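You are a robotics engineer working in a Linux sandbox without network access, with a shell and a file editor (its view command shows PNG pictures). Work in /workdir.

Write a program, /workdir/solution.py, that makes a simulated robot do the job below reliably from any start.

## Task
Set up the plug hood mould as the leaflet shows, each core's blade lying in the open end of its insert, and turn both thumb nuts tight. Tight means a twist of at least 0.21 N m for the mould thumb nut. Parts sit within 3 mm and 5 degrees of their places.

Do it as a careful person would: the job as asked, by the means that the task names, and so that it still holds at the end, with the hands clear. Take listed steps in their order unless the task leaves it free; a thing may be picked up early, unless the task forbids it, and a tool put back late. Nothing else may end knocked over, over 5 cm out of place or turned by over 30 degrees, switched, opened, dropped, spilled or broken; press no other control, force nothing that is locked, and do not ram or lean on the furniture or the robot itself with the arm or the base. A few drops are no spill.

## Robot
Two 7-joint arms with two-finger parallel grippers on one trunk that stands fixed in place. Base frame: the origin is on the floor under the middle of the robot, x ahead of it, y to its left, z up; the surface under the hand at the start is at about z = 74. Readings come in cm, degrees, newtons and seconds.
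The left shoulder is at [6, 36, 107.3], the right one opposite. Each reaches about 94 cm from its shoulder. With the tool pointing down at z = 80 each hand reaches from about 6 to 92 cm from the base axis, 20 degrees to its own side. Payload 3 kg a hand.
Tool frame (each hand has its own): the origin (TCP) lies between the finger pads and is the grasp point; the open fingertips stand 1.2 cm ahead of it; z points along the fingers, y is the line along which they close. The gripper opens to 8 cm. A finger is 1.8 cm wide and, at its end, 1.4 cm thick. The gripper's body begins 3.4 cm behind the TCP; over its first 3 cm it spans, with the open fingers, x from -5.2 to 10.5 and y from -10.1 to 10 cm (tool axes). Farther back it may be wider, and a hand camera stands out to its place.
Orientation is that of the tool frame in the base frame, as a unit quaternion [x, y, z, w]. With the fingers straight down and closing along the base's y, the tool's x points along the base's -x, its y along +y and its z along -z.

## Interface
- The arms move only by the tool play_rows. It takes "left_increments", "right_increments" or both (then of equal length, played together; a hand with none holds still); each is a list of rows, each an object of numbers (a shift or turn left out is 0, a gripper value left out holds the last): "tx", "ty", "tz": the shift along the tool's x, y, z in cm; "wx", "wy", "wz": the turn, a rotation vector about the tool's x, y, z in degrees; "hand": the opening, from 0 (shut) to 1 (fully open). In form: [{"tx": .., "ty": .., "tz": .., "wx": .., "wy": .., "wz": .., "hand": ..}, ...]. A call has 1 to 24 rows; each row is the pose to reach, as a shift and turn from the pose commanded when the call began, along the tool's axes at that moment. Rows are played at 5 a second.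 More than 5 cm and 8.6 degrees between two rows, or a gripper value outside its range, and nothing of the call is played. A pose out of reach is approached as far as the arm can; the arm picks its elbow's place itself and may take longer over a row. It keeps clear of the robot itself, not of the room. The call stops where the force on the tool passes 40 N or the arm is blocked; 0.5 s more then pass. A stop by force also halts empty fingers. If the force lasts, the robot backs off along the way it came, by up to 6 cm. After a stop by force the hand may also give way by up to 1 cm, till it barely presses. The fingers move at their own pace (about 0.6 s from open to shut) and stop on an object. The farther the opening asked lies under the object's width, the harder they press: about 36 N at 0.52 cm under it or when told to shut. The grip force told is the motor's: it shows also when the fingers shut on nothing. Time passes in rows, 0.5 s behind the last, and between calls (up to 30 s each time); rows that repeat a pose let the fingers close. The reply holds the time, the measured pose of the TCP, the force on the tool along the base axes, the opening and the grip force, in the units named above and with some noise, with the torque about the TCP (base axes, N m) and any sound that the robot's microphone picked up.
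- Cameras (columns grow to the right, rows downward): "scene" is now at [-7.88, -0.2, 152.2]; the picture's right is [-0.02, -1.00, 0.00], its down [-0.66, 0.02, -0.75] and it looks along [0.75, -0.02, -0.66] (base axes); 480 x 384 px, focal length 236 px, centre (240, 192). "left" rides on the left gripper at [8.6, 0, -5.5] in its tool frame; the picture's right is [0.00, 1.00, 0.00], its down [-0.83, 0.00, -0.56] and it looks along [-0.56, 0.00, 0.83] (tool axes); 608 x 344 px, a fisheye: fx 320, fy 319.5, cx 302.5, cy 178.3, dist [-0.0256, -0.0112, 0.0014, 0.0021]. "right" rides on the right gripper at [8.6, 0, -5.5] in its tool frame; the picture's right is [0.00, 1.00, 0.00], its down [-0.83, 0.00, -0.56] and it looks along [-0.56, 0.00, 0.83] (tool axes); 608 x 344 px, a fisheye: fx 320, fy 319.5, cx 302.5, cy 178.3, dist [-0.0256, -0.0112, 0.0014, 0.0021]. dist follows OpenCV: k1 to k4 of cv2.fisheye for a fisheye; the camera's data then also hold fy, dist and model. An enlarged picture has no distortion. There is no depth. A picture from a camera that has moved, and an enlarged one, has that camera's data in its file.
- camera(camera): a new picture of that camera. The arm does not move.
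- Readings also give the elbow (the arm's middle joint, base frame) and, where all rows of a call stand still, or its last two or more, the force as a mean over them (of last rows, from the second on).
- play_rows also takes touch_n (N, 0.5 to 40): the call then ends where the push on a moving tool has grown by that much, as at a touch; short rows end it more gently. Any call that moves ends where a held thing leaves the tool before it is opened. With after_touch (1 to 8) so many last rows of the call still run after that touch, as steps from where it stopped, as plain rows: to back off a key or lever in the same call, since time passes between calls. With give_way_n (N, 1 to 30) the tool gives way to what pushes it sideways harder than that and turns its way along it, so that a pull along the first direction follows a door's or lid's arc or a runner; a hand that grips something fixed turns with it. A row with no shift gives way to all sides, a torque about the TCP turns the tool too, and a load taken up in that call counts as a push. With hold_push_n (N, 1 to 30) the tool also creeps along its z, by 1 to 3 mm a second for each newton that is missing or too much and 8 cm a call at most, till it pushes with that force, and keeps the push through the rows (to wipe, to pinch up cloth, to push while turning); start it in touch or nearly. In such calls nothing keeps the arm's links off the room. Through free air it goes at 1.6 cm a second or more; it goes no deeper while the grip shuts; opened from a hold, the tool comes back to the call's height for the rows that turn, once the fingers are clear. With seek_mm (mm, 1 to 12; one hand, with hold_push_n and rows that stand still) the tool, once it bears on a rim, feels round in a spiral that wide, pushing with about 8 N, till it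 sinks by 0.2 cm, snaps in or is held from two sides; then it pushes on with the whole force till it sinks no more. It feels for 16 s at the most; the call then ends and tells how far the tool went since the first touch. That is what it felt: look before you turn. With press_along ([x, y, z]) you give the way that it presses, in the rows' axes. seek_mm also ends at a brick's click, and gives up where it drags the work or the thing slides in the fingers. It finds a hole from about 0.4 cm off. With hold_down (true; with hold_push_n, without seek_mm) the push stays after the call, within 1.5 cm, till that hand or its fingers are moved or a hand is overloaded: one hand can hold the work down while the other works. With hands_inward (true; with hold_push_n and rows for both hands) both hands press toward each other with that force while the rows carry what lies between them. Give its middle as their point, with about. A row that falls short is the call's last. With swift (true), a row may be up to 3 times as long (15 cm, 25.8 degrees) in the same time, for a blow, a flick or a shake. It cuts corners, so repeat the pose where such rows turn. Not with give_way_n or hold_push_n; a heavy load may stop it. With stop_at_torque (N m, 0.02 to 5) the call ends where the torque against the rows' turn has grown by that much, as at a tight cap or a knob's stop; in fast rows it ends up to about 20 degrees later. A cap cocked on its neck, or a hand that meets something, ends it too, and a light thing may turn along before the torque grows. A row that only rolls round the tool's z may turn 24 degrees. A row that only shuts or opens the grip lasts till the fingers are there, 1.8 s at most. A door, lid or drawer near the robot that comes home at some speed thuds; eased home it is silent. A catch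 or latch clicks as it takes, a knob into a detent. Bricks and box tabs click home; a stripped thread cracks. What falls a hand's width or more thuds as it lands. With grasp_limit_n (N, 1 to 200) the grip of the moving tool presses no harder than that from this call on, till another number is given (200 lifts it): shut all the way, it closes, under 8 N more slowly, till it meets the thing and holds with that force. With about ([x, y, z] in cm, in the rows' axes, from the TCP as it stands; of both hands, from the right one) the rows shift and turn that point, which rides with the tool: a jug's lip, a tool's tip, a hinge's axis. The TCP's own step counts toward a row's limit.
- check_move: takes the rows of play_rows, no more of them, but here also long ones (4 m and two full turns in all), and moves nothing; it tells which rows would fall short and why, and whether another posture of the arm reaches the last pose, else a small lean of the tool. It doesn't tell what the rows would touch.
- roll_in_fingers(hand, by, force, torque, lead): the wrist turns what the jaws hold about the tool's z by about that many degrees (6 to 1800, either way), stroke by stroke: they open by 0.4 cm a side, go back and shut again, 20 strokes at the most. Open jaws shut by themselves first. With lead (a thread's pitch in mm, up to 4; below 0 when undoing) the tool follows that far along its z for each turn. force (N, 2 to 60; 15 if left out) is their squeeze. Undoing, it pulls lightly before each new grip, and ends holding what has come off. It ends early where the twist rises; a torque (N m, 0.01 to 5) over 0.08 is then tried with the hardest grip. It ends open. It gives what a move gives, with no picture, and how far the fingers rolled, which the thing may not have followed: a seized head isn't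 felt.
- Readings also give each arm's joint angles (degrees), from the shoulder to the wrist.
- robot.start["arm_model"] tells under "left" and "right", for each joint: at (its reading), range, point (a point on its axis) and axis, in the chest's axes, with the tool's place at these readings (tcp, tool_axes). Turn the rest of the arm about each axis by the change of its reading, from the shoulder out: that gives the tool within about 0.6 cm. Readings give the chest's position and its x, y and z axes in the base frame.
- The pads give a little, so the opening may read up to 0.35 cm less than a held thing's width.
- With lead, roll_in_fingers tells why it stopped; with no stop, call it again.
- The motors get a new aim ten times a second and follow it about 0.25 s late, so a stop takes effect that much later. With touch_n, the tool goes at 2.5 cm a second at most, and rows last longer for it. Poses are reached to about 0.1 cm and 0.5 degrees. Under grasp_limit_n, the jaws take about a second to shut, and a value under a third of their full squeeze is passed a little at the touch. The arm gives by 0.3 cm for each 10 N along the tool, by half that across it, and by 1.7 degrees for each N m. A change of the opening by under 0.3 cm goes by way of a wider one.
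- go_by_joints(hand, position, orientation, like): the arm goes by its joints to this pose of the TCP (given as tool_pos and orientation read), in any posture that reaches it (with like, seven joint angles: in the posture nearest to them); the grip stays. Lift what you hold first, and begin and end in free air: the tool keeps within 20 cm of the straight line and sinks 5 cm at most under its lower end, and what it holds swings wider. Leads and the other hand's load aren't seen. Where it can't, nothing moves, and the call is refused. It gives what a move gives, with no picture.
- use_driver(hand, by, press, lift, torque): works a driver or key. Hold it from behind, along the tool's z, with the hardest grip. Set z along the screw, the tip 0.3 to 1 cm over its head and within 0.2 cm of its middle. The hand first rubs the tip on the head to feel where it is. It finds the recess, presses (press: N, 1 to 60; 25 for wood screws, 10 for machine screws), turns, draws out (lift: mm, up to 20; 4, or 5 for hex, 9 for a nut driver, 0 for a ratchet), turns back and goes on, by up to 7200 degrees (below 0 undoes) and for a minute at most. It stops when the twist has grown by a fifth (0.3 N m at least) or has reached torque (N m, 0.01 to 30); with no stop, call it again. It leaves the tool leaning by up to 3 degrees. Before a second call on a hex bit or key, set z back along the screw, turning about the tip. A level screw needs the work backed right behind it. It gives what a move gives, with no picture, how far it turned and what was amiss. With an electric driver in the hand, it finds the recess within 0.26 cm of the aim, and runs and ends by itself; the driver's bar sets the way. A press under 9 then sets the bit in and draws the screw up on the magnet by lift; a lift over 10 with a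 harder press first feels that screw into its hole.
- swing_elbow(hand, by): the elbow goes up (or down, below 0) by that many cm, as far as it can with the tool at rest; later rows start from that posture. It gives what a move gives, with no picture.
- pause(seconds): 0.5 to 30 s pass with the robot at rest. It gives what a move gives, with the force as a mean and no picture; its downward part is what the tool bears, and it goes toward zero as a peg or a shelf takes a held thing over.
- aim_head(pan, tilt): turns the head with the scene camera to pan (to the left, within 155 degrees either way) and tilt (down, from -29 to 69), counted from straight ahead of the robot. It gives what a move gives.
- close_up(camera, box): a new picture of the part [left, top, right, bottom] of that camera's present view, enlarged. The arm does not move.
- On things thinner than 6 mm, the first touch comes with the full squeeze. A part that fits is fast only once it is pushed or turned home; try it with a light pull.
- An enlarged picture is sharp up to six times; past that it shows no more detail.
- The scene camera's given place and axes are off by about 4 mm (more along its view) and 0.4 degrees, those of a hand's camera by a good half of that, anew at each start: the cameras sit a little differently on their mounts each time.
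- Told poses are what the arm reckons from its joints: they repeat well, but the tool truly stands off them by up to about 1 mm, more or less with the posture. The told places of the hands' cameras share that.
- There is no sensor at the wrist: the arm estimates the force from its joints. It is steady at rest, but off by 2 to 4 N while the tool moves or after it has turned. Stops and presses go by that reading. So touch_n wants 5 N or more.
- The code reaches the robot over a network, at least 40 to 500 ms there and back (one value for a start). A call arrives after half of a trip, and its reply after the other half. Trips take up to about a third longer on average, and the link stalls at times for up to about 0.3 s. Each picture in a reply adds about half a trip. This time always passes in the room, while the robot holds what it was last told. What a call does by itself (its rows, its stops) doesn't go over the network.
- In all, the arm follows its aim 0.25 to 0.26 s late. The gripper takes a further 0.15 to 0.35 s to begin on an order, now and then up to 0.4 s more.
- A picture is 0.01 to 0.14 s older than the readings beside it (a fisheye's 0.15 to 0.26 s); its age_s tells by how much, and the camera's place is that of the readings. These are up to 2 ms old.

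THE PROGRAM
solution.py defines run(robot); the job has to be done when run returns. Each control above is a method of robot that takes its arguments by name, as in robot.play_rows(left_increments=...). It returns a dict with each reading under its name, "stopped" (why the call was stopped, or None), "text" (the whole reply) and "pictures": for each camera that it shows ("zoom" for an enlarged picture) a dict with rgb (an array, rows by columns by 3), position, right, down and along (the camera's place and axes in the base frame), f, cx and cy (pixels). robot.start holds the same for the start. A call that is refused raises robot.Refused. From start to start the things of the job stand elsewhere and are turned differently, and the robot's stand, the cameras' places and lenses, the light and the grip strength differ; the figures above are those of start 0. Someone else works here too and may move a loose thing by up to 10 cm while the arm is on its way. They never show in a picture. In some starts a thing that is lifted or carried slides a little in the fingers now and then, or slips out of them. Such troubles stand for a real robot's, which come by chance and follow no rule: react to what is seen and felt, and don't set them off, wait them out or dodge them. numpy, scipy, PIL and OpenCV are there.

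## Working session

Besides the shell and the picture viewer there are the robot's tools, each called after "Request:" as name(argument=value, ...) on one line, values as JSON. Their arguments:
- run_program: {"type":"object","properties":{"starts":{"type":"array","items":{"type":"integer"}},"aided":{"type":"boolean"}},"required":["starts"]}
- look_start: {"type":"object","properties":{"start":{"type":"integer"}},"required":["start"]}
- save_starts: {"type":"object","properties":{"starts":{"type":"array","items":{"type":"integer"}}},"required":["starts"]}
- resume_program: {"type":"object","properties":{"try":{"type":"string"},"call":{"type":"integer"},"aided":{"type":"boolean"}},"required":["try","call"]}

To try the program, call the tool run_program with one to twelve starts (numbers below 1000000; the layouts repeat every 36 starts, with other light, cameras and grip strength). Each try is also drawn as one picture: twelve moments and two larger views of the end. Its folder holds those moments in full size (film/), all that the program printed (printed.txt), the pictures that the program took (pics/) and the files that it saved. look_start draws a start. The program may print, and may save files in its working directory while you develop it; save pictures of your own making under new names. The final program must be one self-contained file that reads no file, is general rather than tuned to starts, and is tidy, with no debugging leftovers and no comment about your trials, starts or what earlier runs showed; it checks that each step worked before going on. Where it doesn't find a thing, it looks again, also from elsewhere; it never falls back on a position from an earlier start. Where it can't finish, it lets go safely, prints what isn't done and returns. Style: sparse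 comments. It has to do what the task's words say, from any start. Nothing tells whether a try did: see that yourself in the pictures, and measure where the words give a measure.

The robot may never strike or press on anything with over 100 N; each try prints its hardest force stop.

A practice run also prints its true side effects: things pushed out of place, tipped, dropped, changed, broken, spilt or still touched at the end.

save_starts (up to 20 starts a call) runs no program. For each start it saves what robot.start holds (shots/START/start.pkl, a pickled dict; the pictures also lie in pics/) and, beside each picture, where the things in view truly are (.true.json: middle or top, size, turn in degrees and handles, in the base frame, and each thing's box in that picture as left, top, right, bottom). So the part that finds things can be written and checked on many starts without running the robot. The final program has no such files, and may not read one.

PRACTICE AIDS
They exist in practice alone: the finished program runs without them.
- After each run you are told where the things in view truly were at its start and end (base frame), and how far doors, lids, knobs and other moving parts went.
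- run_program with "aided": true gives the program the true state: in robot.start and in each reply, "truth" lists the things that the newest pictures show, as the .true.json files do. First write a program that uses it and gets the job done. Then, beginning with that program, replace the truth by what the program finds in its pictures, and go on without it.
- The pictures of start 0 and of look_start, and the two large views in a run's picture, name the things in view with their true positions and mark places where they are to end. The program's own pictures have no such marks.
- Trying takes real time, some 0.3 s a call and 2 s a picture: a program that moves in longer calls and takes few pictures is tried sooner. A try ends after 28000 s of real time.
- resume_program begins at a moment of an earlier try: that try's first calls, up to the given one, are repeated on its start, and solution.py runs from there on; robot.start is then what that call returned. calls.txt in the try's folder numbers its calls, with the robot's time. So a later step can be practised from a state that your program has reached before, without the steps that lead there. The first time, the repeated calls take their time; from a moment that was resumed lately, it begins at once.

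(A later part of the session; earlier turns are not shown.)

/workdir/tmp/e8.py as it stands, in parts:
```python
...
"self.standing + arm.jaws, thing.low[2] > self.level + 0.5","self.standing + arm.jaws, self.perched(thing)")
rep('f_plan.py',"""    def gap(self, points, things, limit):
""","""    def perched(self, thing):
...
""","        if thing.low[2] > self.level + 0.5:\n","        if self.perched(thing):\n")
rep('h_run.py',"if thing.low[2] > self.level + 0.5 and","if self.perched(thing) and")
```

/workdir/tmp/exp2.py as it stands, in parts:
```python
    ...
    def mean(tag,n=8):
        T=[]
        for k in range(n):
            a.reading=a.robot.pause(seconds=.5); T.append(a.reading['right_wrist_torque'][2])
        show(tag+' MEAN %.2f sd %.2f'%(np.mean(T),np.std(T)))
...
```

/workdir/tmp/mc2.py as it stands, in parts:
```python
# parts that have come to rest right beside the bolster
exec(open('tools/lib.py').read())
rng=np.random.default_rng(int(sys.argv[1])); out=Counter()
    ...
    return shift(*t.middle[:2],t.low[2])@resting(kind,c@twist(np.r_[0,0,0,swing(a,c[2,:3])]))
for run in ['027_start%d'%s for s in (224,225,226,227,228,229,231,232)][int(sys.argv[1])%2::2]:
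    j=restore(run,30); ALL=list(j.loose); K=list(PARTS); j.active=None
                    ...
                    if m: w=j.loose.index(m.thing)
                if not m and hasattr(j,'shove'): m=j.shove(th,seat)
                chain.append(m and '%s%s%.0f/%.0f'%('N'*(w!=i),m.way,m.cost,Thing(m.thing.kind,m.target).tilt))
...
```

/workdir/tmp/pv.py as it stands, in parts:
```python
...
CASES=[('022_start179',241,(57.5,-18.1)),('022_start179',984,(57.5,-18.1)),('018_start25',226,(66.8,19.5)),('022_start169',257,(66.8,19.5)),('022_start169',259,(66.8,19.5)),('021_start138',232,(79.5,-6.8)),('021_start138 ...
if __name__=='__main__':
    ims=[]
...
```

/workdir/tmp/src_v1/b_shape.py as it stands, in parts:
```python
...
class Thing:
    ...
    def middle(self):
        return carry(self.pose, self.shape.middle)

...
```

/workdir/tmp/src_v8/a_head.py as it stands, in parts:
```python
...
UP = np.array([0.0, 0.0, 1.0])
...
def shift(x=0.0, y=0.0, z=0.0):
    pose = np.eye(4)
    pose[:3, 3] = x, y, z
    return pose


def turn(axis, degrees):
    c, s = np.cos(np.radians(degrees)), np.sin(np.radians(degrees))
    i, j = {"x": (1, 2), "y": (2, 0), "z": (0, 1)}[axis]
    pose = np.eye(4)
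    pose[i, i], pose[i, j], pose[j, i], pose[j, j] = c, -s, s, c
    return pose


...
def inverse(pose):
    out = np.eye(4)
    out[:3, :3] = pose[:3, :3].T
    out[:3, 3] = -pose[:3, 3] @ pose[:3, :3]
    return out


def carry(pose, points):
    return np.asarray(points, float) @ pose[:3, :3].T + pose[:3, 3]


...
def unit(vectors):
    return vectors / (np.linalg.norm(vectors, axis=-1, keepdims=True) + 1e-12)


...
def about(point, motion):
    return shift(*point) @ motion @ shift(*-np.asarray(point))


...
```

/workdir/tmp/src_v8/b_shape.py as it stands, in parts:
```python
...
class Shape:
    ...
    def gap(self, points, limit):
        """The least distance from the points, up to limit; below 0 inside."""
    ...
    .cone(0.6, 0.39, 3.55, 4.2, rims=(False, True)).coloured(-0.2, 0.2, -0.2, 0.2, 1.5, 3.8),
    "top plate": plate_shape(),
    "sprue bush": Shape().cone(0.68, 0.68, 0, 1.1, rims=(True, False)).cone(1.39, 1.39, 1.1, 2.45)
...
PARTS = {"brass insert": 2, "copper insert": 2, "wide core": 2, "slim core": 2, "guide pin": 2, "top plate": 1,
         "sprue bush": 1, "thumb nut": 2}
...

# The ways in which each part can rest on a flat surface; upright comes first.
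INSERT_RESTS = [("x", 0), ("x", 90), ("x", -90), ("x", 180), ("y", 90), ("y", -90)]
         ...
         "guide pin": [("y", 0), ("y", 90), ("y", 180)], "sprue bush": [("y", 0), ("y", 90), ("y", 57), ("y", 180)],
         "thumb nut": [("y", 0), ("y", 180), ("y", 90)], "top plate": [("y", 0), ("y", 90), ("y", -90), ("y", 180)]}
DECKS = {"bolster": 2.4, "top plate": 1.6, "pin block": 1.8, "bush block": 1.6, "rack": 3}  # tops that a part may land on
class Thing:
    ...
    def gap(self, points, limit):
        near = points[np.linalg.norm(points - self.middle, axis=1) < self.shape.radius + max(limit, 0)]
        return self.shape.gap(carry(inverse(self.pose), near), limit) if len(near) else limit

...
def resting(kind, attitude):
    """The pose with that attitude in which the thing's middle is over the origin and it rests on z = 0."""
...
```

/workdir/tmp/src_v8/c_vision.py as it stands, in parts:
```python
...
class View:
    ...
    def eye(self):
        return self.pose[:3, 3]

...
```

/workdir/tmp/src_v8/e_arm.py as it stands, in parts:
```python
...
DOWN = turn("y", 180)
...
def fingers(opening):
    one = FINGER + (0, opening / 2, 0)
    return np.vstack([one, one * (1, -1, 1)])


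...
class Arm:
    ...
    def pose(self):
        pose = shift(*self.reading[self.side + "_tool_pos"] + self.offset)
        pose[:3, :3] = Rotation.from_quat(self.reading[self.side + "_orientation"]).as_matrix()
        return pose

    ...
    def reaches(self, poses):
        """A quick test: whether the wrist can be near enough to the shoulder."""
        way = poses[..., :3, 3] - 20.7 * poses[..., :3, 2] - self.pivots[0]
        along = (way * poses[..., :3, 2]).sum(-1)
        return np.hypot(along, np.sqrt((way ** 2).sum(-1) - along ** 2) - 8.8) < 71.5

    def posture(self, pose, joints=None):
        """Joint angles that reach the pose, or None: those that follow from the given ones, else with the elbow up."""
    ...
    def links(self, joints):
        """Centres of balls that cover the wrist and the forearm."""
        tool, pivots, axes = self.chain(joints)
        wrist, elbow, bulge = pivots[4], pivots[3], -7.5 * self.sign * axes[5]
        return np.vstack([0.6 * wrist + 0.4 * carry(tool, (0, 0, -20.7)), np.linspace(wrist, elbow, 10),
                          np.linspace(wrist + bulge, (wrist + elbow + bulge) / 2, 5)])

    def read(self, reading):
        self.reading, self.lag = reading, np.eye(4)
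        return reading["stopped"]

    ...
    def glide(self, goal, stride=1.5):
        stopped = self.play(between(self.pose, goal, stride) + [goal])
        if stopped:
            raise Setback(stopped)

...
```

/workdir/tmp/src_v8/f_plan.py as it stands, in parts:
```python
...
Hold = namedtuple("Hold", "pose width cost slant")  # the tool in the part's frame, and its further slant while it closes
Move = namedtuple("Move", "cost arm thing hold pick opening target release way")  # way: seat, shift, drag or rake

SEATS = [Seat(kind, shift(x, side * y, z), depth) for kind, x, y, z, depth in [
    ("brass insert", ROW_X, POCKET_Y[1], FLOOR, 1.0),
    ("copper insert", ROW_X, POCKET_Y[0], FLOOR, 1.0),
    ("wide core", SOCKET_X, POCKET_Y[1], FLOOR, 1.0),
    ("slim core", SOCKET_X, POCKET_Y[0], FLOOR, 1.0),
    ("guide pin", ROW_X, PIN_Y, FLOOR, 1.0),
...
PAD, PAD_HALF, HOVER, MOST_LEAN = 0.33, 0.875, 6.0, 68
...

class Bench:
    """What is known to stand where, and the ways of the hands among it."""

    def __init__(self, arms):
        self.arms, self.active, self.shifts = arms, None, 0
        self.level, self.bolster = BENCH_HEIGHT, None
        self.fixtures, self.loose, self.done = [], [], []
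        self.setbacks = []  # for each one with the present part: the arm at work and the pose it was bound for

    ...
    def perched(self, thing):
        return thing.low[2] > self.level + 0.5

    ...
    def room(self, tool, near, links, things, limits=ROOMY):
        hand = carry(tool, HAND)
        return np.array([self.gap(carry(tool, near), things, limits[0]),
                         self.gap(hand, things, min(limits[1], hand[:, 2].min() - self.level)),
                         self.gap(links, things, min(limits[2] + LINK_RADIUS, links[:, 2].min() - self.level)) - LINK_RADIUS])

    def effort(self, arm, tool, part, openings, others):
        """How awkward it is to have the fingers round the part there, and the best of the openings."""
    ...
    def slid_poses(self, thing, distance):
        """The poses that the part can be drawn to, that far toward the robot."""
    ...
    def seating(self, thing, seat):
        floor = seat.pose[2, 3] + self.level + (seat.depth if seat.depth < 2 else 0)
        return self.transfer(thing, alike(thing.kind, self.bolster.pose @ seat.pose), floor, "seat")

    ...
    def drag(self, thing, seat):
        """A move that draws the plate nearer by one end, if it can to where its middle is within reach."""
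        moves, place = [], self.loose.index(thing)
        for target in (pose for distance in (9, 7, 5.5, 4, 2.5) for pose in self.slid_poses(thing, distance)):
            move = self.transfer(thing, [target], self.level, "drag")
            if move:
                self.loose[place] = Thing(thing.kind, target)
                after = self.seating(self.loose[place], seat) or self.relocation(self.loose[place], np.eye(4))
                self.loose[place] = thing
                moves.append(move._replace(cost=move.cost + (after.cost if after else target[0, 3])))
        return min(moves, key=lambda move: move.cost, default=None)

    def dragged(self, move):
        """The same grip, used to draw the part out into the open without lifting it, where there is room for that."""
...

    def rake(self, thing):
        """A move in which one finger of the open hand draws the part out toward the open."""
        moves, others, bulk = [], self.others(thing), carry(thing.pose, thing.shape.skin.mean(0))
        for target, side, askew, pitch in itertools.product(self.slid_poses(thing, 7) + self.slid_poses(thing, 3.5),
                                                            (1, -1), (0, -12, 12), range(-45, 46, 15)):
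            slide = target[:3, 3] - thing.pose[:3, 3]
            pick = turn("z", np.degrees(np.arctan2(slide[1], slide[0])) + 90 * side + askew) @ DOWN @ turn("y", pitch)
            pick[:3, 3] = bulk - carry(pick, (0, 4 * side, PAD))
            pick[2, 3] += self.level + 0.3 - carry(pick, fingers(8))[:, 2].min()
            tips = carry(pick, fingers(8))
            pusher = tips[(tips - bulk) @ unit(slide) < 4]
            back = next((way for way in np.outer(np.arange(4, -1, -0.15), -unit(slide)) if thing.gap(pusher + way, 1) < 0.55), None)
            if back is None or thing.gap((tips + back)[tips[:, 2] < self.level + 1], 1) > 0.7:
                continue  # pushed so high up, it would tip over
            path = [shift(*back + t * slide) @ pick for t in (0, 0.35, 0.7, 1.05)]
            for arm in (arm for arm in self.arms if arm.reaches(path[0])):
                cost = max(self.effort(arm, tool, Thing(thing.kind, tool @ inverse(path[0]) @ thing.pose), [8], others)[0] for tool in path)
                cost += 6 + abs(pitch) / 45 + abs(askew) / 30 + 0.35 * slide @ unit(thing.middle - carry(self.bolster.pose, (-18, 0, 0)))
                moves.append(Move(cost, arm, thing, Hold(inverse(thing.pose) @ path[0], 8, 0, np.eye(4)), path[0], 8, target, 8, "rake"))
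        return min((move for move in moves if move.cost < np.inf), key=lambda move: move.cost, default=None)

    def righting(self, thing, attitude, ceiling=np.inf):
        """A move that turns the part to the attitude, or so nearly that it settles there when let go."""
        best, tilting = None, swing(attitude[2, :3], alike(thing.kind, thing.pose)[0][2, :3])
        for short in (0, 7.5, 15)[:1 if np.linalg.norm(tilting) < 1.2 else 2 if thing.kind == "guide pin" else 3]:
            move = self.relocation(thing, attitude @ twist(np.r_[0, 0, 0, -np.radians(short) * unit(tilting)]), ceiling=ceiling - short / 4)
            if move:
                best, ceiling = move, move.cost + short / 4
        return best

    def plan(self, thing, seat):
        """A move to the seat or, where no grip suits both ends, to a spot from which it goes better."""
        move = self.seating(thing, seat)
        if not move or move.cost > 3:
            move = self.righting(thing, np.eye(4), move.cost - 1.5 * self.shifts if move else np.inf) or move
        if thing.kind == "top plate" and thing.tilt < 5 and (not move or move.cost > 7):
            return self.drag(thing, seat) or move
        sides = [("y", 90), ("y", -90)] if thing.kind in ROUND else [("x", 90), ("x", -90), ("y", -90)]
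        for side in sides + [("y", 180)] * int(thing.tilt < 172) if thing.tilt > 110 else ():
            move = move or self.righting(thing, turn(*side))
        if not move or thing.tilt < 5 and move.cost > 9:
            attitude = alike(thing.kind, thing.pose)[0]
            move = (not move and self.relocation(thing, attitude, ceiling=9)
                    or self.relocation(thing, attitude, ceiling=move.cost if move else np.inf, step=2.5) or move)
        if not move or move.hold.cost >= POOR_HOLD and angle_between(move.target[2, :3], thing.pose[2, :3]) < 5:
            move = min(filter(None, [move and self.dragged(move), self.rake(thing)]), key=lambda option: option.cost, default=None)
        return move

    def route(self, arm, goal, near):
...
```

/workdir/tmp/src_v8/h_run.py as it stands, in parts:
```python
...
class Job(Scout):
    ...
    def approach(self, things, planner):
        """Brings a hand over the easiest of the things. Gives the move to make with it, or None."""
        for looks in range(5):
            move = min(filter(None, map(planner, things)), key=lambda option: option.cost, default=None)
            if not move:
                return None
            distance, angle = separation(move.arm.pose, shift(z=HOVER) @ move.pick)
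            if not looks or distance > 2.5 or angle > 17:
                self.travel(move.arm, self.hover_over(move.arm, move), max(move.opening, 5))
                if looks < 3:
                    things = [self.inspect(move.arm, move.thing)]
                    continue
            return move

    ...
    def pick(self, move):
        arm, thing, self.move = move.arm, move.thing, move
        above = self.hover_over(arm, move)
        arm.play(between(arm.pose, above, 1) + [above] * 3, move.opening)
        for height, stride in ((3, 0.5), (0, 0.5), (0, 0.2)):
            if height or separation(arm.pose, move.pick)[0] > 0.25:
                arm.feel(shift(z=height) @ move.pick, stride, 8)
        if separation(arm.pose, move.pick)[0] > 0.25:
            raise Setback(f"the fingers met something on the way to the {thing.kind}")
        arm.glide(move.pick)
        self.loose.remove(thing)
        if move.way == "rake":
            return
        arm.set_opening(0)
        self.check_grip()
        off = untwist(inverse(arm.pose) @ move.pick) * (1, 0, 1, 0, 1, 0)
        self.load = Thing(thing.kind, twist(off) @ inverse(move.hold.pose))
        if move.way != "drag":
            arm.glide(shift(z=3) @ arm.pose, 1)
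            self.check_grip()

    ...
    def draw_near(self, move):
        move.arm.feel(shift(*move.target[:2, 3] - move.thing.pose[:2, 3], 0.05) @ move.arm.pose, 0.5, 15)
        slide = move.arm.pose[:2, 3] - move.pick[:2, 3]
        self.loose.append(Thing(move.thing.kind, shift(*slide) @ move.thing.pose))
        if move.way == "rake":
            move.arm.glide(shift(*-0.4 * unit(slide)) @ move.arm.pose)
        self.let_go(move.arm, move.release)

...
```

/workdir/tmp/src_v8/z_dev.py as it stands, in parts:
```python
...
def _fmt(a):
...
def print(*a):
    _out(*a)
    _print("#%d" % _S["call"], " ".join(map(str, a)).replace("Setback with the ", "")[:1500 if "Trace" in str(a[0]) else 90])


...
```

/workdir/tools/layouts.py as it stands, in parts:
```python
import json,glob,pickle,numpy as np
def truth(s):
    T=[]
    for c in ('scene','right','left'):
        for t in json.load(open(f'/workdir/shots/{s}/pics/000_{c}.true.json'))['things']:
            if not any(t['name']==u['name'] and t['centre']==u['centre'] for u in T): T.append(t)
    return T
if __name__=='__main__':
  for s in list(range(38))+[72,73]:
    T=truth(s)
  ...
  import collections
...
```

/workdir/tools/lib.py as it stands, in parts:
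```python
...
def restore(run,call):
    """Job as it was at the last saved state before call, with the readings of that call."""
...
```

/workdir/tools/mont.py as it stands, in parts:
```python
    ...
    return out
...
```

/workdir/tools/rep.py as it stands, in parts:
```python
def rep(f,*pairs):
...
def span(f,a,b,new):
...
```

```bash
cd /workdir; cat > tmp/mc3.py <<'E'
# the plate leaning on the bolster's far edge
exec(open('tools/lib.py').read())
def leaning(j,th,dy=0):
    t=Thing('top plate',j.bolster.pose@shift(12,dy,0)@resting('top plate',turn('y',th)))
    pts=lambda t: carry(t.pose,np.vstack([t.shape.corners,t.shape.points,t.shape.skin]))
    while j.gap(pts(t),j.standing,3)>0.02: t=Thing(t.kind,shift(-0.03)@t.pose)
    return t
if __name__=='__main__':
  for run in ['027_start%d'%s for s in (231,224)][int(sys.argv[1])::2]:
    j=restore(run,30); K=list(PARTS); j.active=None
    j.loose=[t for t in j.loose if K.index(t.kind)>5]; j.done=SEATS[:10]; seat=SEATS[10]
    for th in (8,15,22,30,35,40,50,60,90):
        t=leaning(j,th); j.loose.append(t); t1=time.time(); m=j.plan(t,seat); j.loose.pop()
        print(run,th,t.middle-j.bolster.pose[:3,3],_fmt(m),'%.0fs'%(time.time()-t1),flush=True)
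E
export OMP_NUM_THREADS=1; (timeout 560 python3 tmp/mc3.py 0 > tmp/o0.txt 2>&1 & timeout 560 python3 tmp/mc3.py 1 > tmp/o1.txt 2>&1; wait); cat tmp/o0.txt tmp/o1.txt | cut -c1-200; sed -n '/^def plate_shape/,/^$/p' src/b_shape.py;  sed -n '/^class Thing/,$p' src/b_shape.py | head -60
```

```text
027_start231 8 [ 6.75 -0.    1.07] None 20s
027_start231 15 [ 6.72 -0.    1.29] None 18s
027_start231 22 [ 6.69 -0.    1.49] None 6s
027_start231 30 [ 6.63 -0.    1.69] None 3s
027_start231 35 [ 6.6 -0.   1.8] None 3s
027_start231 40 [ 5.52 -0.    1.9 ] None 3s
027_start231 50 [ 5.25 -0.    2.05] None 3s
027_start231 60 [ 5.04 -0.    2.13] None 2s
027_start231 90 [ 5.31 -0.    2.2 ] None 1s
027_start224 8 [6.75 0.22 1.07] None 15s
027_start224 15 [6.72 0.22 1.29] None 12s
027_start224 22 [6.69 0.22 1.49] None 4s
027_start224 30 [6.63 0.22 1.69] None 3s
027_start224 35 [6.6  0.22 1.8 ] None 3s
027_start224 40 [5.52 0.22 1.9 ] None 3s
027_start224 50 [5.25 0.22 2.05] None 3s
027_start224 60 [5.04 0.22 2.13] None 2s
027_start224 90 [5.31 0.22 2.2 ] None 1s
def plate_shape():
    s = Shape(0.3).box(-2.2, 2.2, -12.5, 12.5, 0.4, 1.6, bevel=0.025).ring(0.74, 1.58)
    s.box(-2, 2, -6.6, 6.6, 0, 0.4, False)
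    for k in (-1, 1):
        s.ring(0.67, 1.58, (0, k * PIN_Y)).ring(0.51, 1.58, (0, k * STUD_Y))
    return s.coloured(-1.5, 1.5, -10, 6, 1.2, 1.6)

class Thing:
    def __init__(self, kind, pose, score=0.0):
        self.kind, self.pose, self.shape = kind, pose, SHAPES[kind]
        self.score, self.evidence, self.middle = score, 0.0, carry(pose, self.shape.middle)
        corners = carry(pose, self.shape.corners)
        self.low, self.high = corners.min(0), corners.max(0)

    @property
    def tilt(self):
        return angle_between(self.pose[:3, 2], UP)

    def gap(self, points, limit):
        near = points[np.linalg.norm(points - self.middle, axis=1) < self.shape.radius + max(limit, 0)]
        return self.shape.gap(carry(inverse(self.pose), near), limit) if len(near) else limit

    def hides(self, points, eye, grow):
        back = inverse(self.pose)
        return self.shape.hides(carry(back, points), carry(back, eye), grow)


def resting(kind, attitude):
    """The pose with that attitude in which the thing's middle is over the origin and it rests on z = 0."""
    shape, pose = SHAPES[kind], attitude.copy()
    pose[:3, 3] = 0
    x, y, _ = carry(pose, shape.middle)
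    return shift(-x, -y, -carry(pose, shape.corners)[:, 2].min()) @ pose
```

```bash
cd /workdir; cat > /tmp/e.py <<'E'
exec(open('/workdir/tools/rep.py').read())
span('f_plan.py','    def rake(self, thing):','    def righting(','''    def push(self, thing, slide, opening, cost, lever=0):
        """A move in which the shut fingers, or one finger of the open hand, slide the part along the bench."""
        best, others = None, self.others(thing)
        point = carry(thing.pose, thing.shape.skin.mean(0)) + lever * np.cross(UP, unit(slide))
        for pitch, askew, side in itertools.product((0, -15, 15, -30, 30, -45, 45), (0, -12, 12), (1, -1)):
            pick = turn("z", np.degrees(np.arctan2(slide[1], slide[0])) + 90 * side + askew) @ DOWN @ turn("y", pitch)
            pick[:3, 3] = point - carry(pick, (0, side * opening / 2, PAD))
            pick[2, 3] += self.level + 0.3 - carry(pick, fingers(opening))[:, 2].min()
            tips = carry(pick, fingers(opening))
            pusher, backs = tips[(tips - point) @ unit(slide) < 4], np.outer(np.arange(thing.shape.radius + 3, -1, -0.15), -unit(slide))
            back = next((way for way in backs if thing.gap(pusher + way, 1) < 0.55), None)
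            if back is None or thing.kind != "top plate" and thing.gap((tips + back)[tips[:, 2] < self.level + 1], 1) > 0.7:
                continue  # pushed so high up, it would tip over
            pick = shift(*back) @ pick
            for arm in (arm for arm in self.arms if arm.reaches(pick)):
                least = total = cost + abs(pitch) / 45 + abs(askew) / 30
                for part in np.linspace(0, 1.05 * slide, int(np.linalg.norm(slide) / 1.5) + 2):
                    total = max(total, least + self.effort(arm, shift(*part) @ pick, Thing(thing.kind, shift(*part) @ thing.pose),
                                                           [opening], others)[0])
                    if total >= (best.cost if best else np.inf):
                        break
                else:
                    best = Move(total, arm, thing, Hold(inverse(thing.pose) @ pick, opening, 0, np.eye(4)), pick, opening,
                                shift(*slide) @ thing.pose, opening, "push")
        return best

    def rake(self, thing):
        """A push that draws the part out toward the open."""
        slides = [(pose - thing.pose)[:3, 3] for pose in self.slid_poses(thing, 7) + self.slid_poses(thing, 3.5)]
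        inward = unit(carry(self.bolster.pose, (-18, 0, 0)) - thing.middle)
        return easiest(self.push(thing, slide, 8, 6 - 0.35 * slide @ inward) for slide in slides)

    def shove(self, thing):
        """A push that takes a part off the bolster's side or, if no finger gets in between, along it till it sticks out."""
        moves, others, outline = [], self.others(thing), carry(thing.pose, thing.shape.points)
        if self.perched(thing) or self.bolster.gap(outline, 3) > 2.2:
            return None
        least = min(self.gap(outline, others, 1), 0.4) - 0.3
        for way in (self.bolster.pose[:3, :3] @ turn("z", bearing)[:3, 0] for bearing in range(0, 360, 90)):
            edge = (carry(self.bolster.pose, self.bolster.shape.corners) @ way).max()
            outward = thing.middle @ way > edge
            for lever in np.outer((-1, 1), (0.1, 0.86 * thing.shape.radius) if outward else (0.1, 0.8)).ravel():
                distance = 3.5 + abs(lever) / 5 if outward else edge + 4 - (outline @ way).max()
                point = thing.middle + lever * np.cross(UP, way)
                if distance > 1 and all(self.gap(carry(pushed(thing, point, part), thing.shape.points), others, 1) > least
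                                        for part in np.linspace(0, distance * way, 12)):
                    moves.append(self.push(thing, distance * way, 0.2, (6 if outward else 10) + (distance + abs(lever)) / 5, lever))
        return easiest(moves)

''')
rep('f_plan.py','# way: seat, shift, drag or rake','# way: seat, shift, drag or push',
'''class Bench:''','''def pushed(thing, point, slide):
    """The pose to which a push through the point slides and turns the part."""
    lever = np.cross(point - thing.middle, unit(slide))[2]
    spin = lever * np.linalg.norm(slide) / (thing.shape.radius ** 2 + lever ** 2)
    return shift(*slide) @ about(point, turn("z", np.degrees(spin) if abs(lever) > 3 else 0)) @ thing.pose


def easiest(moves):
    return min(filter(None, moves), key=lambda move: move.cost, default=None)


class Bench:''',
'        return min(moves, key=lambda move: move.cost, default=None)\n','        return easiest(moves)\n',
'''            move = min(filter(None, [move and self.dragged(move), self.rake(thing)]), key=lambda option: option.cost, default=None)
        return move
''','''            move = easiest([move and self.dragged(move), self.rake(thing)])
        return move or self.shove(thing)
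''',
'''        move = self.seating(thing, seat)
        if not move or move.cost > 3:
''','''        if thing.kind == "top plate" and self.bolster.gap(thing.middle[None], 5) < 4.2 and (move := self.shove(thing)):
            return move
        move = self.seating(thing, seat)
        if not move or move.cost > 3:
''',
'return self.drag(thing, seat) or move\n','return self.drag(thing, seat) or move or self.shove(thing)\n')
rep('h_run.py','move = min(filter(None, map(planner, things)), key=lambda option: option.cost, default=None)','move = easiest(map(planner, things))',
'''        if move.way == "rake":
            return
''','''        if move.way == "push":
            return
''',
'''        slide = move.arm.pose[:2, 3] - move.pick[:2, 3]
        self.loose.append(Thing(move.thing.kind, shift(*slide) @ move.thing.pose))
        if move.way == "rake":
            move.arm.glide(shift(*-0.4 * unit(slide)) @ move.arm.pose)
''','''        slide = (move.arm.pose - move.pick)[:3, 3] * (1, 1, 0)
        pose = shift(*slide) @ move.thing.pose
        if move.way == "push":
            move.arm.glide(shift(*-0.5 * unit(slide)) @ move.arm.pose)
            pose = pushed(move.thing, move.pick[:3, 3], slide - 0.5 * unit(slide))
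        self.loose.append(Thing(move.thing.kind, pose))
''')
rep('b_shape.py','''"top plate": [("y", 0), ("y", 90), ("y", -90), ("y", 180)]}''','''"top plate": [("y", tilt) for tilt in (0, 35, -35, 90, -90, 180)]}''',
'# The ways in which each part can rest on a flat surface; upright comes first.','# The ways in which each part can come to rest; upright comes first.')
E
python3 /tmp/e.py; grep -n rake src/z_dev.py; python3 --version
sed -i "s/if not m and hasattr(j,'shove'): m=j.shove(th,seat)/if m and m.way=='push': sl=(m.target-m.thing.pose)[:3,3]; m=m._replace(target=pushed(m.thing,m.pick[:3,3],sl-.5*unit(sl)))/" tmp/mc2.py
export OMP_NUM_THREADS=1; (timeout 500 python3 tmp/mc2.py 0 "top plate" > tmp/o0.txt 2>&1 & timeout 500 python3 tmp/mc2.py 1 "top plate" > tmp/o1.txt 2>&1; wait); cat tmp/o0.txt tmp/o1.txt | cut -c1-200; python3 tmp/mc3.py 0 | cut -c1-200
```

```text
Python 3.13.15
224 top plate ('y', 0) [7.74 0.07 0.8 ] -1 gap 0.6 push11/0 Nshift6/0 None 10s
224 top plate ('y', 0) [7.51 0.07 0.8 ] -3 gap 0.0 push11/0 Nshift6/0 None 10s
224 top plate ('y', 0) [7.72 0.07 0.8 ] -1 gap 0.5 push11/0 Nshift6/0 None 10s
226 top plate ('y', 0) [ 7.49 -0.69  0.8 ] 0 gap 0.7 push11/0 None 7s
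226 top plate ('y', 0) [ 7.77 -0.72  0.8 ] -2 gap 0.7 push11/0 None 7s
226 top plate ('y', 0) [ 7.08 -0.65  0.8 ] 1 gap 0.2 push11/0 None 7s
228 top plate ('y', 0) [ 7.58 -1.35  0.8 ] 3 gap 0.2 push11/0 Nshift3/0 Nshift4/0 None 17s
228 top plate ('y', 0) [ 7.41 -1.31  0.8 ] -1 gap 0.6 push11/0 Nshift3/0 Nshift4/0 None 17s
228 top plate ('y', 0) [ 7.17 -1.27  0.8 ] -2 gap 0.0 push10/0 seat2/0 2s
231 top plate ('y', 0) [ 7.04 -0.    0.8 ] 1 gap 0.0 push11/0 Nshift4/0 None 12s
231 top plate ('y', 0) [ 6.94 -0.    0.8 ] 1 gap 0.1 push11/0 Nshift4/0 None 13s
231 top plate ('y', 0) [ 7.05 -0.    0.8 ] 0 gap 0.3 push11/0 Nshift4/0 None 13s
Counter({False: 11, True: 1})
225 top plate ('y', 0) [-8.17  0.39  0.8 ] 2 gap 1.1 push11/0 drag6/0 seat2/0 47s
225 top plate ('y', 0) [-7.31  0.35  0.8 ] 1 gap 0.5 push11/0 drag6/0 seat2/0 59s
225 top plate ('y', 0) [-6.83  0.33  0.8 ] 0 gap 0.1 push11/0 drag6/0 seat2/0 43s
227 top plate ('y', 0) [ 8.28 -0.    0.8 ] -1 gap 1.5 push11/0 Nshift4/0 Nshift4/0 None 22s
227 top plate ('y', 0) [ 8.31 -0.    0.8 ] -1 gap 1.4 push11/0 Nshift4/0 Nshift4/0 None 19s
227 top plate ('y', 0) [ 8.14 -0.    0.8 ] -1 gap 1.3 push11/0 Nshift4/0 Nshift4/0 None 22s
229 top plate ('y', 0) [ 7.86 -0.12  0.8 ] 0 gap 1.1 push11/0 Nshift4/0 None 14s
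229 top plate ('y', 0) [ 7.73 -0.12  0.8 ] 0 gap 0.9 push11/0 Nshift4/0 None 13s
229 top plate ('y', 0) [ 7.72 -0.12  0.8 ] 1 gap 1.0 push11/0 Nshift4/0 None 14s
232 top plate ('y', 0) [ 7.49 -0.14  0.8 ] 2 gap 0.4 push13/0 Nshift5/0 Nshift7/0 None 15s
232 top plate ('y', 0) [ 7.25 -0.13  0.8 ] -2 gap 0.1 Nshift3/0 push11/0 Nshift5/0 Nshift7/0 None 25s
232 top plate ('y', 0) [ 7.12 -0.13  0.8 ] 2 gap 0.1 Nshift3/0 push11/0 Nshift5/0 Nshift7/0 None 23s
Counter({False: 9, True: 3})
027_start231 8 [ 6.75 -0.    1.07] Move(right c10.92 w0.2 hc0.0 open0.2/0.2 pick y-0 l0 end y-0 l0 PUSH sl0 at[ -0.03 -14.62   0.9 ]) 2s
027_start231 15 [ 6.72 -0.    1.29] Move(right c10.93 w0.2 hc0.0 open0.2/0.2 pick y-0 l0 end y-0 l0 PUSH sl0 at[  0.08 -14.92   0.7 ]) 2s
027_start231 22 [ 6.69 -0.    1.49] Move(right c10.95 w0.2 hc0.0 open0.2/0.2 pick y-0 l0 end y-0 l0 PUSH sl0 at[  0.24 -15.07   0.55]) 2s
027_start231 30 [ 6.63 -0.    1.69] Move(right c10.95 w0.2 hc0.0 open0.2/0.2 pick y-0 l0 end y-0 l0 PUSH sl0 at[  0.43 -15.37   0.45]) 2s
027_start231 35 [ 6.6 -0.   1.8] Move(right c10.96 w0.2 hc0.0 open0.2/0.2 pick y-0 l0 end y-0 l0 PUSH sl0 at[  0.56 -15.52   0.42]) 2s
027_start231 40 [ 5.52 -0.    1.9 ] Move(right c10.90 w0.2 hc0.0 open0.2/0.2 pick y-0 l0 end y-0 l0 PUSH sl0 at[  0.84 -15.52   0.55]) 2s
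027_start231 50 [ 5.25 -0.    2.05] Move(right c11.04 w0.2 hc0.0 open0.2/0.2 pick y-0 l0 end y-0 l0 PUSH sl0 at[  1.48 -15.22   1.2 ]) 2s
027_start231 60 [ 5.04 -0.    2.13] Move(right c11.04 w0.2 hc0.0 open0.2/0.2 pick y-0 l0 end y-0 l0 PUSH sl0 at[  1.49 -15.52   1.46]) 2s
027_start231 90 [ 5.31 -0.    2.2 ] Move(right c10.90 w0.2 hc0.0 open0.2/0.2 pick y-0 l0 end y-0 l0 PUSH sl0 at[  1.03 -15.67   1.5 ]) 2s
```

```bash
cd /workdir; cat > tmp/d1.py <<'E'
exec(open('tools/lib.py').read())
j=restore('027_start231',234); t0=[t for t in j.loose if t.kind=='top plate'][0]; j.active=None
print([_fmt(t) for t in j.loose]); j.loose.remove(t0)
for dy in (3.5,-3.5):
    t=Thing('top plate',j.bolster.pose@shift(7.2,dy,0)); j.loose.append(t)
    others=j.others(t); way=j.bolster.pose[:3,0]
    for lever in (10.9*np.sign(dy),11.3*np.sign(dy)):
        point=t.middle+lever*np.cross(UP,way)
        print(dy,lever,np.array([j.gap(carry(pushed(t,point,p),t.shape.points),others,1) for p in np.linspace(0,5.7*way,12)]))
        print(_fmt(j.push(t,5.7*way,.2,6,lever)))
        for yaw in (90,-90):
            for dx in (-4.2,-2,0,1.5):
                tool=shift(*point[:2],j.level+1.5)@shift(dx)@turn('z',yaw)@DOWN
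                print(yaw,dx,[ (j.room(tool,fingers(.2),a.links(a.posture(tool)),others) if a.posture(tool) is not None else None) for a in j.arms])
    j.loose.pop()
E
python3 tmp/d1.py
```

```text
['top plate[71.44 -1.21 74.81] h-0 t0 s0.92 e0.0', 'sprue bush[ 50.58 -17.04  75.24] h0 t0 s0.80 e0.0', 'thumb nut[81.87 -1.05 74.8 ] h0 t0 s0.73 e0.0', 'thumb nut[ 50.82 -11.15  74.8 ] h0 t0 s0.69 e0.0']
3.5 10.9 [0.52 0.57 0.62 0.67 0.72 0.7  0.64 0.56 0.45 0.32 0.28 0.25]
None
90 -4.2 [array([0.6 , 1.23, 3.  ]), array([0.6 , 1.23, 3.  ])]
90 -2 [array([0.6, 1.2, 3. ]), None]
90 0 [array([0.6 , 1.21, 3.  ]), None]
90 1.5 [array([0.6, 1.2, 3. ]), None]
-90 -4.2 [array([ 0.6, -0.3,  3. ]), None]
-90 -2 [array([0.6, 1.2, 3. ]), None]
-90 0 [array([0.6 , 1.21, 3.  ]), None]
-90 1.5 [array([0.6, 1.2, 3. ]), None]
3.5 11.3 [0.52 0.56 0.6  0.64 0.68 0.7  0.64 0.55 0.44 0.31 0.27 0.23]
None
90 -4.2 [array([0.6 , 1.44, 3.  ]), array([0.6 , 1.44, 3.  ])]
90 -2 [array([0.6 , 1.44, 3.  ]), None]
90 0 [array([0.6 , 1.44, 3.  ]), None]
90 1.5 [array([0.6 , 1.44, 3.  ]), None]
-90 -4.2 [array([0.6 , 0.01, 3.  ]), None]
-90 -2 [array([0.6 , 1.44, 3.  ]), None]
-90 0 [array([0.6 , 1.44, 3.  ]), None]
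-90 1.5 [array([0.6 , 1.44, 3.  ]), None]
-3.5 -10.9 [0.52 0.57 0.62 0.67 0.72 0.78 0.83 0.89 0.95 1.   1.   0.9 ]
Move(right c6.35 w0.2 hc0.0 open0.2/0.2 pick y-90 l15 end y-90 l15 PUSH sl0 at[ -4.22 -12.9    1.37])
90 -4.2 [None, array([ 0.6, -0.3,  3. ])]
90 -2 [None, array([0.6, 1.2, 3. ])]
90 0 [None, array([0.6 , 1.22, 3.  ])]
90 1.5 [None, array([0.6, 1.2, 3. ])]
-90 -4.2 [array([0.6 , 1.24, 3.  ]), array([0.6 , 1.24, 3.  ])]
-90 -2 [None, array([0.6, 1.2, 3. ])]
-90 0 [None, array([0.6 , 1.22, 3.  ])]
-90 1.5 [None, array([0.6, 1.2, 3. ])]
-3.5 -11.3 [0.52 0.56 0.6  0.64 0.68 0.73 0.77 0.82 0.87 0.92 0.97 0.92]
Move(right c6.35 w0.2 hc0.0 open0.2/0.2 pick y-90 l15 end y-90 l15 PUSH sl0 at[ -4.22 -13.3    1.37])
90 -4.2 [None, array([0.6 , 0.01, 3.  ])]
90 -2 [None, array([0.6 , 1.45, 3.  ])]
90 0 [None, array([0.6 , 1.45, 3.  ])]
90 1.5 [None, array([0.6 , 1.45, 3.  ])]
-90 -4.2 [array([0.6 , 1.45, 3.  ]), array([0.6 , 1.45, 3.  ])]
-90 -2 [None, array([0.6 , 1.45, 3.  ])]
-90 0 [None, array([0.6 , 1.45, 3.  ])]
-90 1.5 [None, array([0.6 , 1.45, 3.  ])]
```

```bash
cd /workdir; cat > /tmp/e.py <<'E'
exec(open('/workdir/tools/rep.py').read())
rep('f_plan.py','def push(self, thing, slide, opening, cost, lever=0):','def push(self, thing, point, slide, opening, cost):',
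'''        point = carry(thing.pose, thing.shape.skin.mean(0)) + lever * np.cross(UP, unit(slide))
''','',
'''        inward = unit(carry(self.bolster.pose, (-18, 0, 0)) - thing.middle)
        return easiest(self.push(thing, slide, 8, 6 - 0.35 * slide @ inward) for slide in slides)
''','''        bulk, inward = carry(thing.pose, thing.shape.skin.mean(0)), unit(carry(self.bolster.pose, (-18, 0, 0)) - thing.middle)
        return easiest(self.push(thing, bulk, slide, 8, 6 - 0.35 * slide @ inward) for slide in slides)
''',
'self.push(thing, distance * way, 0.2, (6 if outward else 10) + (distance + abs(lever)) / 5, lever)','self.push(thing, point, distance * way, 0.2, (6 if outward else 10) + (distance + abs(lever)) / 5)',
'for lever in np.outer((-1, 1), (0.1, 0.86 * thing.shape.radius) if outward else (0.1, 0.8)).ravel():','for lever in np.array([0, -1, 1]) * (0.86 * thing.shape.radius if outward else 0.8):')
E
python3 /tmp/e.py
export OMP_NUM_THREADS=1; (timeout 500 python3 tmp/mc2.py 0 "top plate" > tmp/o0.txt 2>&1 & timeout 500 python3 tmp/mc2.py 1 "top plate" > tmp/o1.txt 2>&1; wait); cat tmp/o0.txt tmp/o1.txt | cut -c1-200
```

```text
224 top plate ('y', 0) [7.74 0.07 0.8 ] -1 gap 0.6 push11/0 push10/0 shift4/0 seat2/0 4s
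224 top plate ('y', 0) [7.51 0.07 0.8 ] -3 gap 0.0 push11/0 push10/0 seat2/0 3s
224 top plate ('y', 0) [7.72 0.07 0.8 ] -1 gap 0.5 push11/0 push10/0 shift4/0 seat2/0 4s
226 top plate ('y', 0) [ 7.49 -0.69  0.8 ] 0 gap 0.7 push11/0 push10/0 seat2/0 3s
226 top plate ('y', 0) [ 7.77 -0.72  0.8 ] -2 gap 0.7 push11/0 push10/0 seat2/0 3s
226 top plate ('y', 0) [ 7.08 -0.65  0.8 ] 1 gap 0.2 push11/0 push10/0 seat2/0 3s
228 top plate ('y', 0) [ 7.58 -1.35  0.8 ] 3 gap 0.2 push11/0 push12/0 push10/0 seat2/0 4s
228 top plate ('y', 0) [ 7.41 -1.31  0.8 ] -1 gap 0.6 push11/0 push12/0 push10/0 seat2/0 4s
228 top plate ('y', 0) [ 7.17 -1.27  0.8 ] -2 gap 0.0 push11/0 push10/0 seat2/0 3s
231 top plate ('y', 0) [ 7.04 -0.    0.8 ] 1 gap 0.0 push11/0 push10/0 seat3/0 3s
231 top plate ('y', 0) [ 6.94 -0.    0.8 ] 1 gap 0.1 push11/0 push10/0 seat2/0 3s
231 top plate ('y', 0) [ 7.05 -0.    0.8 ] 0 gap 0.3 push11/0 push10/0 seat2/0 3s
Counter({True: 12})
225 top plate ('y', 0) [-8.17  0.39  0.8 ] 2 gap 1.1 push11/0 push10/0 seat3/0 5s
225 top plate ('y', 0) [-7.31  0.35  0.8 ] 1 gap 0.5 push11/0 push10/0 seat3/0 5s
225 top plate ('y', 0) [-6.83  0.33  0.8 ] 0 gap 0.1 push11/0 push10/0 seat4/0 5s
227 top plate ('y', 0) [ 8.28 -0.    0.8 ] -1 gap 1.5 push11/0 push10/0 seat2/0 3s
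227 top plate ('y', 0) [ 8.31 -0.    0.8 ] -1 gap 1.4 push11/0 push10/0 seat2/0 3s
227 top plate ('y', 0) [ 8.14 -0.    0.8 ] -1 gap 1.3 push11/0 push10/0 seat2/0 3s
229 top plate ('y', 0) [ 7.86 -0.12  0.8 ] 0 gap 1.1 push11/0 push10/0 seat2/0 3s
229 top plate ('y', 0) [ 7.73 -0.12  0.8 ] 0 gap 0.9 push11/0 push10/0 seat2/0 3s
229 top plate ('y', 0) [ 7.72 -0.12  0.8 ] 1 gap 1.0 push11/0 push10/0 seat2/0 3s
232 top plate ('y', 0) [ 7.49 -0.14  0.8 ] 2 gap 0.4 Nshift3/0 push11/0 push10/0 seat4/0 8s
232 top plate ('y', 0) [ 7.25 -0.13  0.8 ] -2 gap 0.1 push11/0 Nshift3/0 push10/0 seat2/0 6s
232 top plate ('y', 0) [ 7.12 -0.13  0.8 ] 2 gap 0.1 Nshift3/0 push11/0 push10/0 seat3/0 7s
Counter({True: 12})
```

```bash
cd /workdir; ls runs/027_start231/state_*; sed -n '/^_print = print/,$p' src/z_dev.py; tools/build.sh dev runs/027_start231/state_234.pkl
```

```text
runs/027_start231/state_030.pkl
runs/027_start231/state_045.pkl
runs/027_start231/state_066.pkl
runs/027_start231/state_081.pkl
runs/027_start231/state_099.pkl
runs/027_start231/state_115.pkl
runs/027_start231/state_131.pkl
runs/027_start231/state_146.pkl
runs/027_start231/state_161.pkl
runs/027_start231/state_180.pkl
runs/027_start231/state_198.pkl
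runs/027_start231/state_216.pkl
runs/027_start231/state_234.pkl
runs/027_start231/state_249.pkl
runs/027_start231/state_259.pkl
runs/027_start231/state_268.pkl
runs/027_start231/state_277.pkl
runs/027_start231/state_286.pkl
runs/027_start231/state_295.pkl
runs/027_start231/state_304.pkl
runs/027_start231/state_313.pkl
runs/027_start231/state_329.pkl
runs/027_start231/state_338.pkl
runs/027_start231/state_347.pkl
runs/027_start231/state_356.pkl
runs/027_start231/state_365.pkl
runs/027_start231/state_374.pkl
runs/027_start231/state_383.pkl
runs/027_start231/state_392.pkl
runs/027_start231/state_401.pkl
runs/027_start231/state_410.pkl
runs/027_start231/state_419.pkl
runs/027_start231/state_428.pkl
runs/027_start231/state_437.pkl
runs/027_start231/state_446.pkl
runs/027_start231/state_455.pkl
_print = print


def note(*args, view=None, things=()):
    tag = ""
    if view is not None:
        im = (255 * (np.clip(view.rgb[:, :, ::-1], 0, 255) / 255.) ** .7).astype(np.uint8).copy()
        for i, t in enumerate(things):
            for u in np.round(traced(view, t.shape, inverse(view.pose) @ t.pose)[1]).astype(int):
                im[u[1]:u[1] + 1 + (view.size[0] < 700), u[0]:u[0] + 1 + (view.size[0] < 700)] = (0, 255, 0) if i == 0 or len(things) > 3 else (0, 0, 255)
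        _S["n"] += 1
        tag = "v%03d_%03d_%s.jpg" % (_S["call"], _S["n"], args[0])
        cv2.putText(im, tag[:-4], (4, 20), 0, .7, (0, 255, 255), 2)
        cv2.imwrite(tag, im)
    _out("#%d" % _S["call"], *map(_fmt, args), tag, flush=True)


def _trace(cls, name):
    f = getattr(cls, name)

    def g(self, *a, **k):
        t0 = time.process_time()
        try:
            r = f(self, *a, **k)
        except Setback as e:
            note("!!", name, *a, "SETBACK:", e)
            raise
        note(name, *a, "->", r, "(%.1fs)" % (time.process_time() - t0))
        return r
    setattr(cls, name, g)


for _n in "plan inspect calibrate_hand search set_down draw_near tighten recover".split():
    if hasattr(Job, _n):
        _trace(Job, _n)
_install = Job.install


def _install_saved(self, seat):
    pickle.dump(dict(mend=[a.mend for a in self.arms], offset=[a.offset for a in self.arms], head=self.head_mend, level=self.level, bolster=self.bolster.pose,
                     fixtures=[(t.kind, t.pose) for t in self.fixtures], loose=[(t.kind, t.pose, t.score) for t in self.loose],
                     done=len(self.done), active=self.active and self.active.side), open("state_%03d.pkl" % _S["call"], "wb"))
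    note("=====", seat)
    return _install(self, seat)


Job.install = _install_saved
_choose = choose
_look = Arm.look


def _look_kept(self, *a, **k):
    _S["view"] = _look(self, *a, **k)
    return _S["view"]


Arm.look = _look_kept


def choose(found, wanted, eye, *a, **k):
    r = _choose(found, wanted, eye, *a, **k)
    if "view" in _S and np.allclose(eye, _S["view"].eye):
        note("look", sorted(found, key=lambda t: -t.evidence * t.score)[:3], view=_S["view"], things=r[:1])
    else:
        note("found", r)
    return r


class _Spy:
    def __init__(self, robot):
        self._r, self.start, self.Refused = robot, robot.start, robot.Refused

    def __getattr__(self, name):
        def call(**k):
            _S["call"] += 1
            r = getattr(self._r, name)(**k)
            if r.get("truth"):
                _S["truth"] = r["truth"] + (_S.get("truth", []) if k.get("camera") == "scene" and _S["log"][-1][1].get("camera") == "scene" else [])
            _S["log"].append((name, k, {a: b for a, b in r.items() if a != "pictures"},
                              {c: {a: b for a, b in p.items() if a != "rgb"} for c, p in (r.get("pictures") or {}).items()}))
            side = k.get("hand") or next((s for s in ("left", "right") if s + "_increments" in k), None)
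            if side and side + "_tool_pos" in r:
                rows = k.get(side + "_increments", [{}])
                _out("   .%d %s %s n%d %s t%.0f" % (_S["call"], name[:4], side[0], len(rows), {a: b for a, b in k.items() if "incr" not in a and a != "hand"} or "", r["time_s"]),
                      r[side + "_tool_pos"], "F", r[side + "_contact_force"], "w", r[side + "_gripper_width"], r[side + "_gripper_force"],
                      "q", np.round(r[side + "_joint angles"]).astype(int).tolist(), r["stopped"] or "", flush=True)
            return r
        return call


_run = run


def print(*a):
    _out(*a)
    _print("#%d" % _S["call"], " ".join(map(str, a)).replace("Setback with the ", "")[:1500 if "Trace" in str(a[0]) else 90])


def run(robot):
    spy = _Spy(robot)
    if RESUME:
        st = pickle.loads(RESUME)
        spy.start = st["start"]

        def begin(self):
            _S["job"] = self
            for a, m, o in zip(self.arms, st["mend"], st.get("offset", np.zeros((2, 3)))):
                a.mend, a.reading, a.offset = m, robot.start, o
            self.head_mend, self.level, self.bolster = st["head"], st["level"], Thing("bolster", st["bolster"])
            self.fixtures, self.loose = [Thing(*t) for t in st["fixtures"]], [Thing(*t) for t in st["loose"]]
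            self.done, self.active = SEATS[:st["done"]], next((a for a in self.arms if a.side == st["active"]), None)
        Job.begin = begin
        _S["call"] = RESUME_CALL
    t0 = time.time()
    try:
        _run(spy)
    except Exception:
        print(traceback.format_exc())
    print("END calls", _S["call"], "cpu %.0f real %.0f" % (time.process_time(), time.time() - t0))
    pickle.dump((spy.start, _S["log"]), open("log.pkl", "wb"))
2069 lines
```

Request:
resume_program(try="027_start231", call=234, aided=true)

```text
start 231: the program ran to its end; ended at 1040 s after 239 calls; force stops 0; side effects: none; picture: runs/028_start231/film.png
truly, at the start (base frame, cm): brass cavity insert middle [48.3, 17.6, 75.0], turned -49.0 degrees; wide core pin middle [41.0, -10.9, 75.6], turned 21.0 degrees; copper cavity insert middle [64.1, 23.0, 75.0], turned -69.0 degrees; slim core pin middle [81.5, -12.8, 75.6], turned -110.0 degrees; copper cavity insert middle [56.4, 17.1, 75.0], turned -95.0 degrees; slim core pin middle [48.3, 5.0, 75.6], turned -163.0 degrees; brass cavity insert middle [69.0, 18.1, 75.0], turned -98.0 degrees; wide core pin middle [54.1, 10.2, 75.6], turned -36.0 degrees; guide pin middle [63.9, 15.2, 76.1], turned -70.0 degrees; guide pin middle [70.2, 7.4, 76.1], turned -4.0 degrees; mould top plate middle [75.0, -1.0, 74.8], turned -90.0 degrees; sprue bush middle [50.6, -17.0, 75.2], turned 148.0 degrees; mould thumb nut middle [81.9, -1.0, 74.8], turned -49.0 degrees; mould thumb nut middle [50.8, -11.1, 74.8], turned -27.0 degrees; guide rod middle [72.5, -33.9, 84.2], turned -90.0 degrees; nylon spacer middle [60.0, -33.9, 78.3], turned -90.0 degrees
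truly, at the end (base frame, cm): brass cavity insert middle [64.3, -6.4, 76.4], turned -90.0 degrees; wide core pin middle [62.2, 4.4, 77.0], turned -90.0 degrees; copper cavity insert middle [64.3, 0.8, 76.4], turned -90.0 degrees; slim core pin middle [62.2, 0.8, 77.0], turned -90.0 degrees; copper cavity insert middle [64.3, -2.7, 76.4], turned -90.0 degrees; slim core pin middle [62.1, -2.8, 77.0], turned -90.0 degrees; brass cavity insert middle [64.2, 4.5, 76.4], turned -90.0 degrees; wide core pin middle [62.2, -6.4, 77.0], turned -90.0 degrees; guide pin middle [64.3, 7.2, 77.5], turned -38.0 degrees; guide pin middle [64.3, -9.2, 77.5], turned -97.0 degrees; mould top plate middle [64.3, -1.0, 78.2], turned -90.0 degrees; sprue bush middle [64.3, -1.0, 79.2], turned 148.0 degrees; mould thumb nut middle [64.3, 9.8, 79.8], turned -59.0 degrees; mould thumb nut middle [64.3, -11.8, 79.8], turned -59.0 degrees; nylon spacer middle [60.0, -39.5, 78.3], turned -90.0 degrees; nylon spacer middle [60.0, -33.9, 78.3], turned -90.0 degrees
#371 thumb nut: stopped in row 5 (right hand): the held thing left the tool; the commanded pose
#404 thumb nut: stopped in row 5 (right hand): the held thing left the tool; the commanded pose
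#473 The mould is set up and both thumb nuts are tight.
#473 END calls 473 cpu 31 real 593
```

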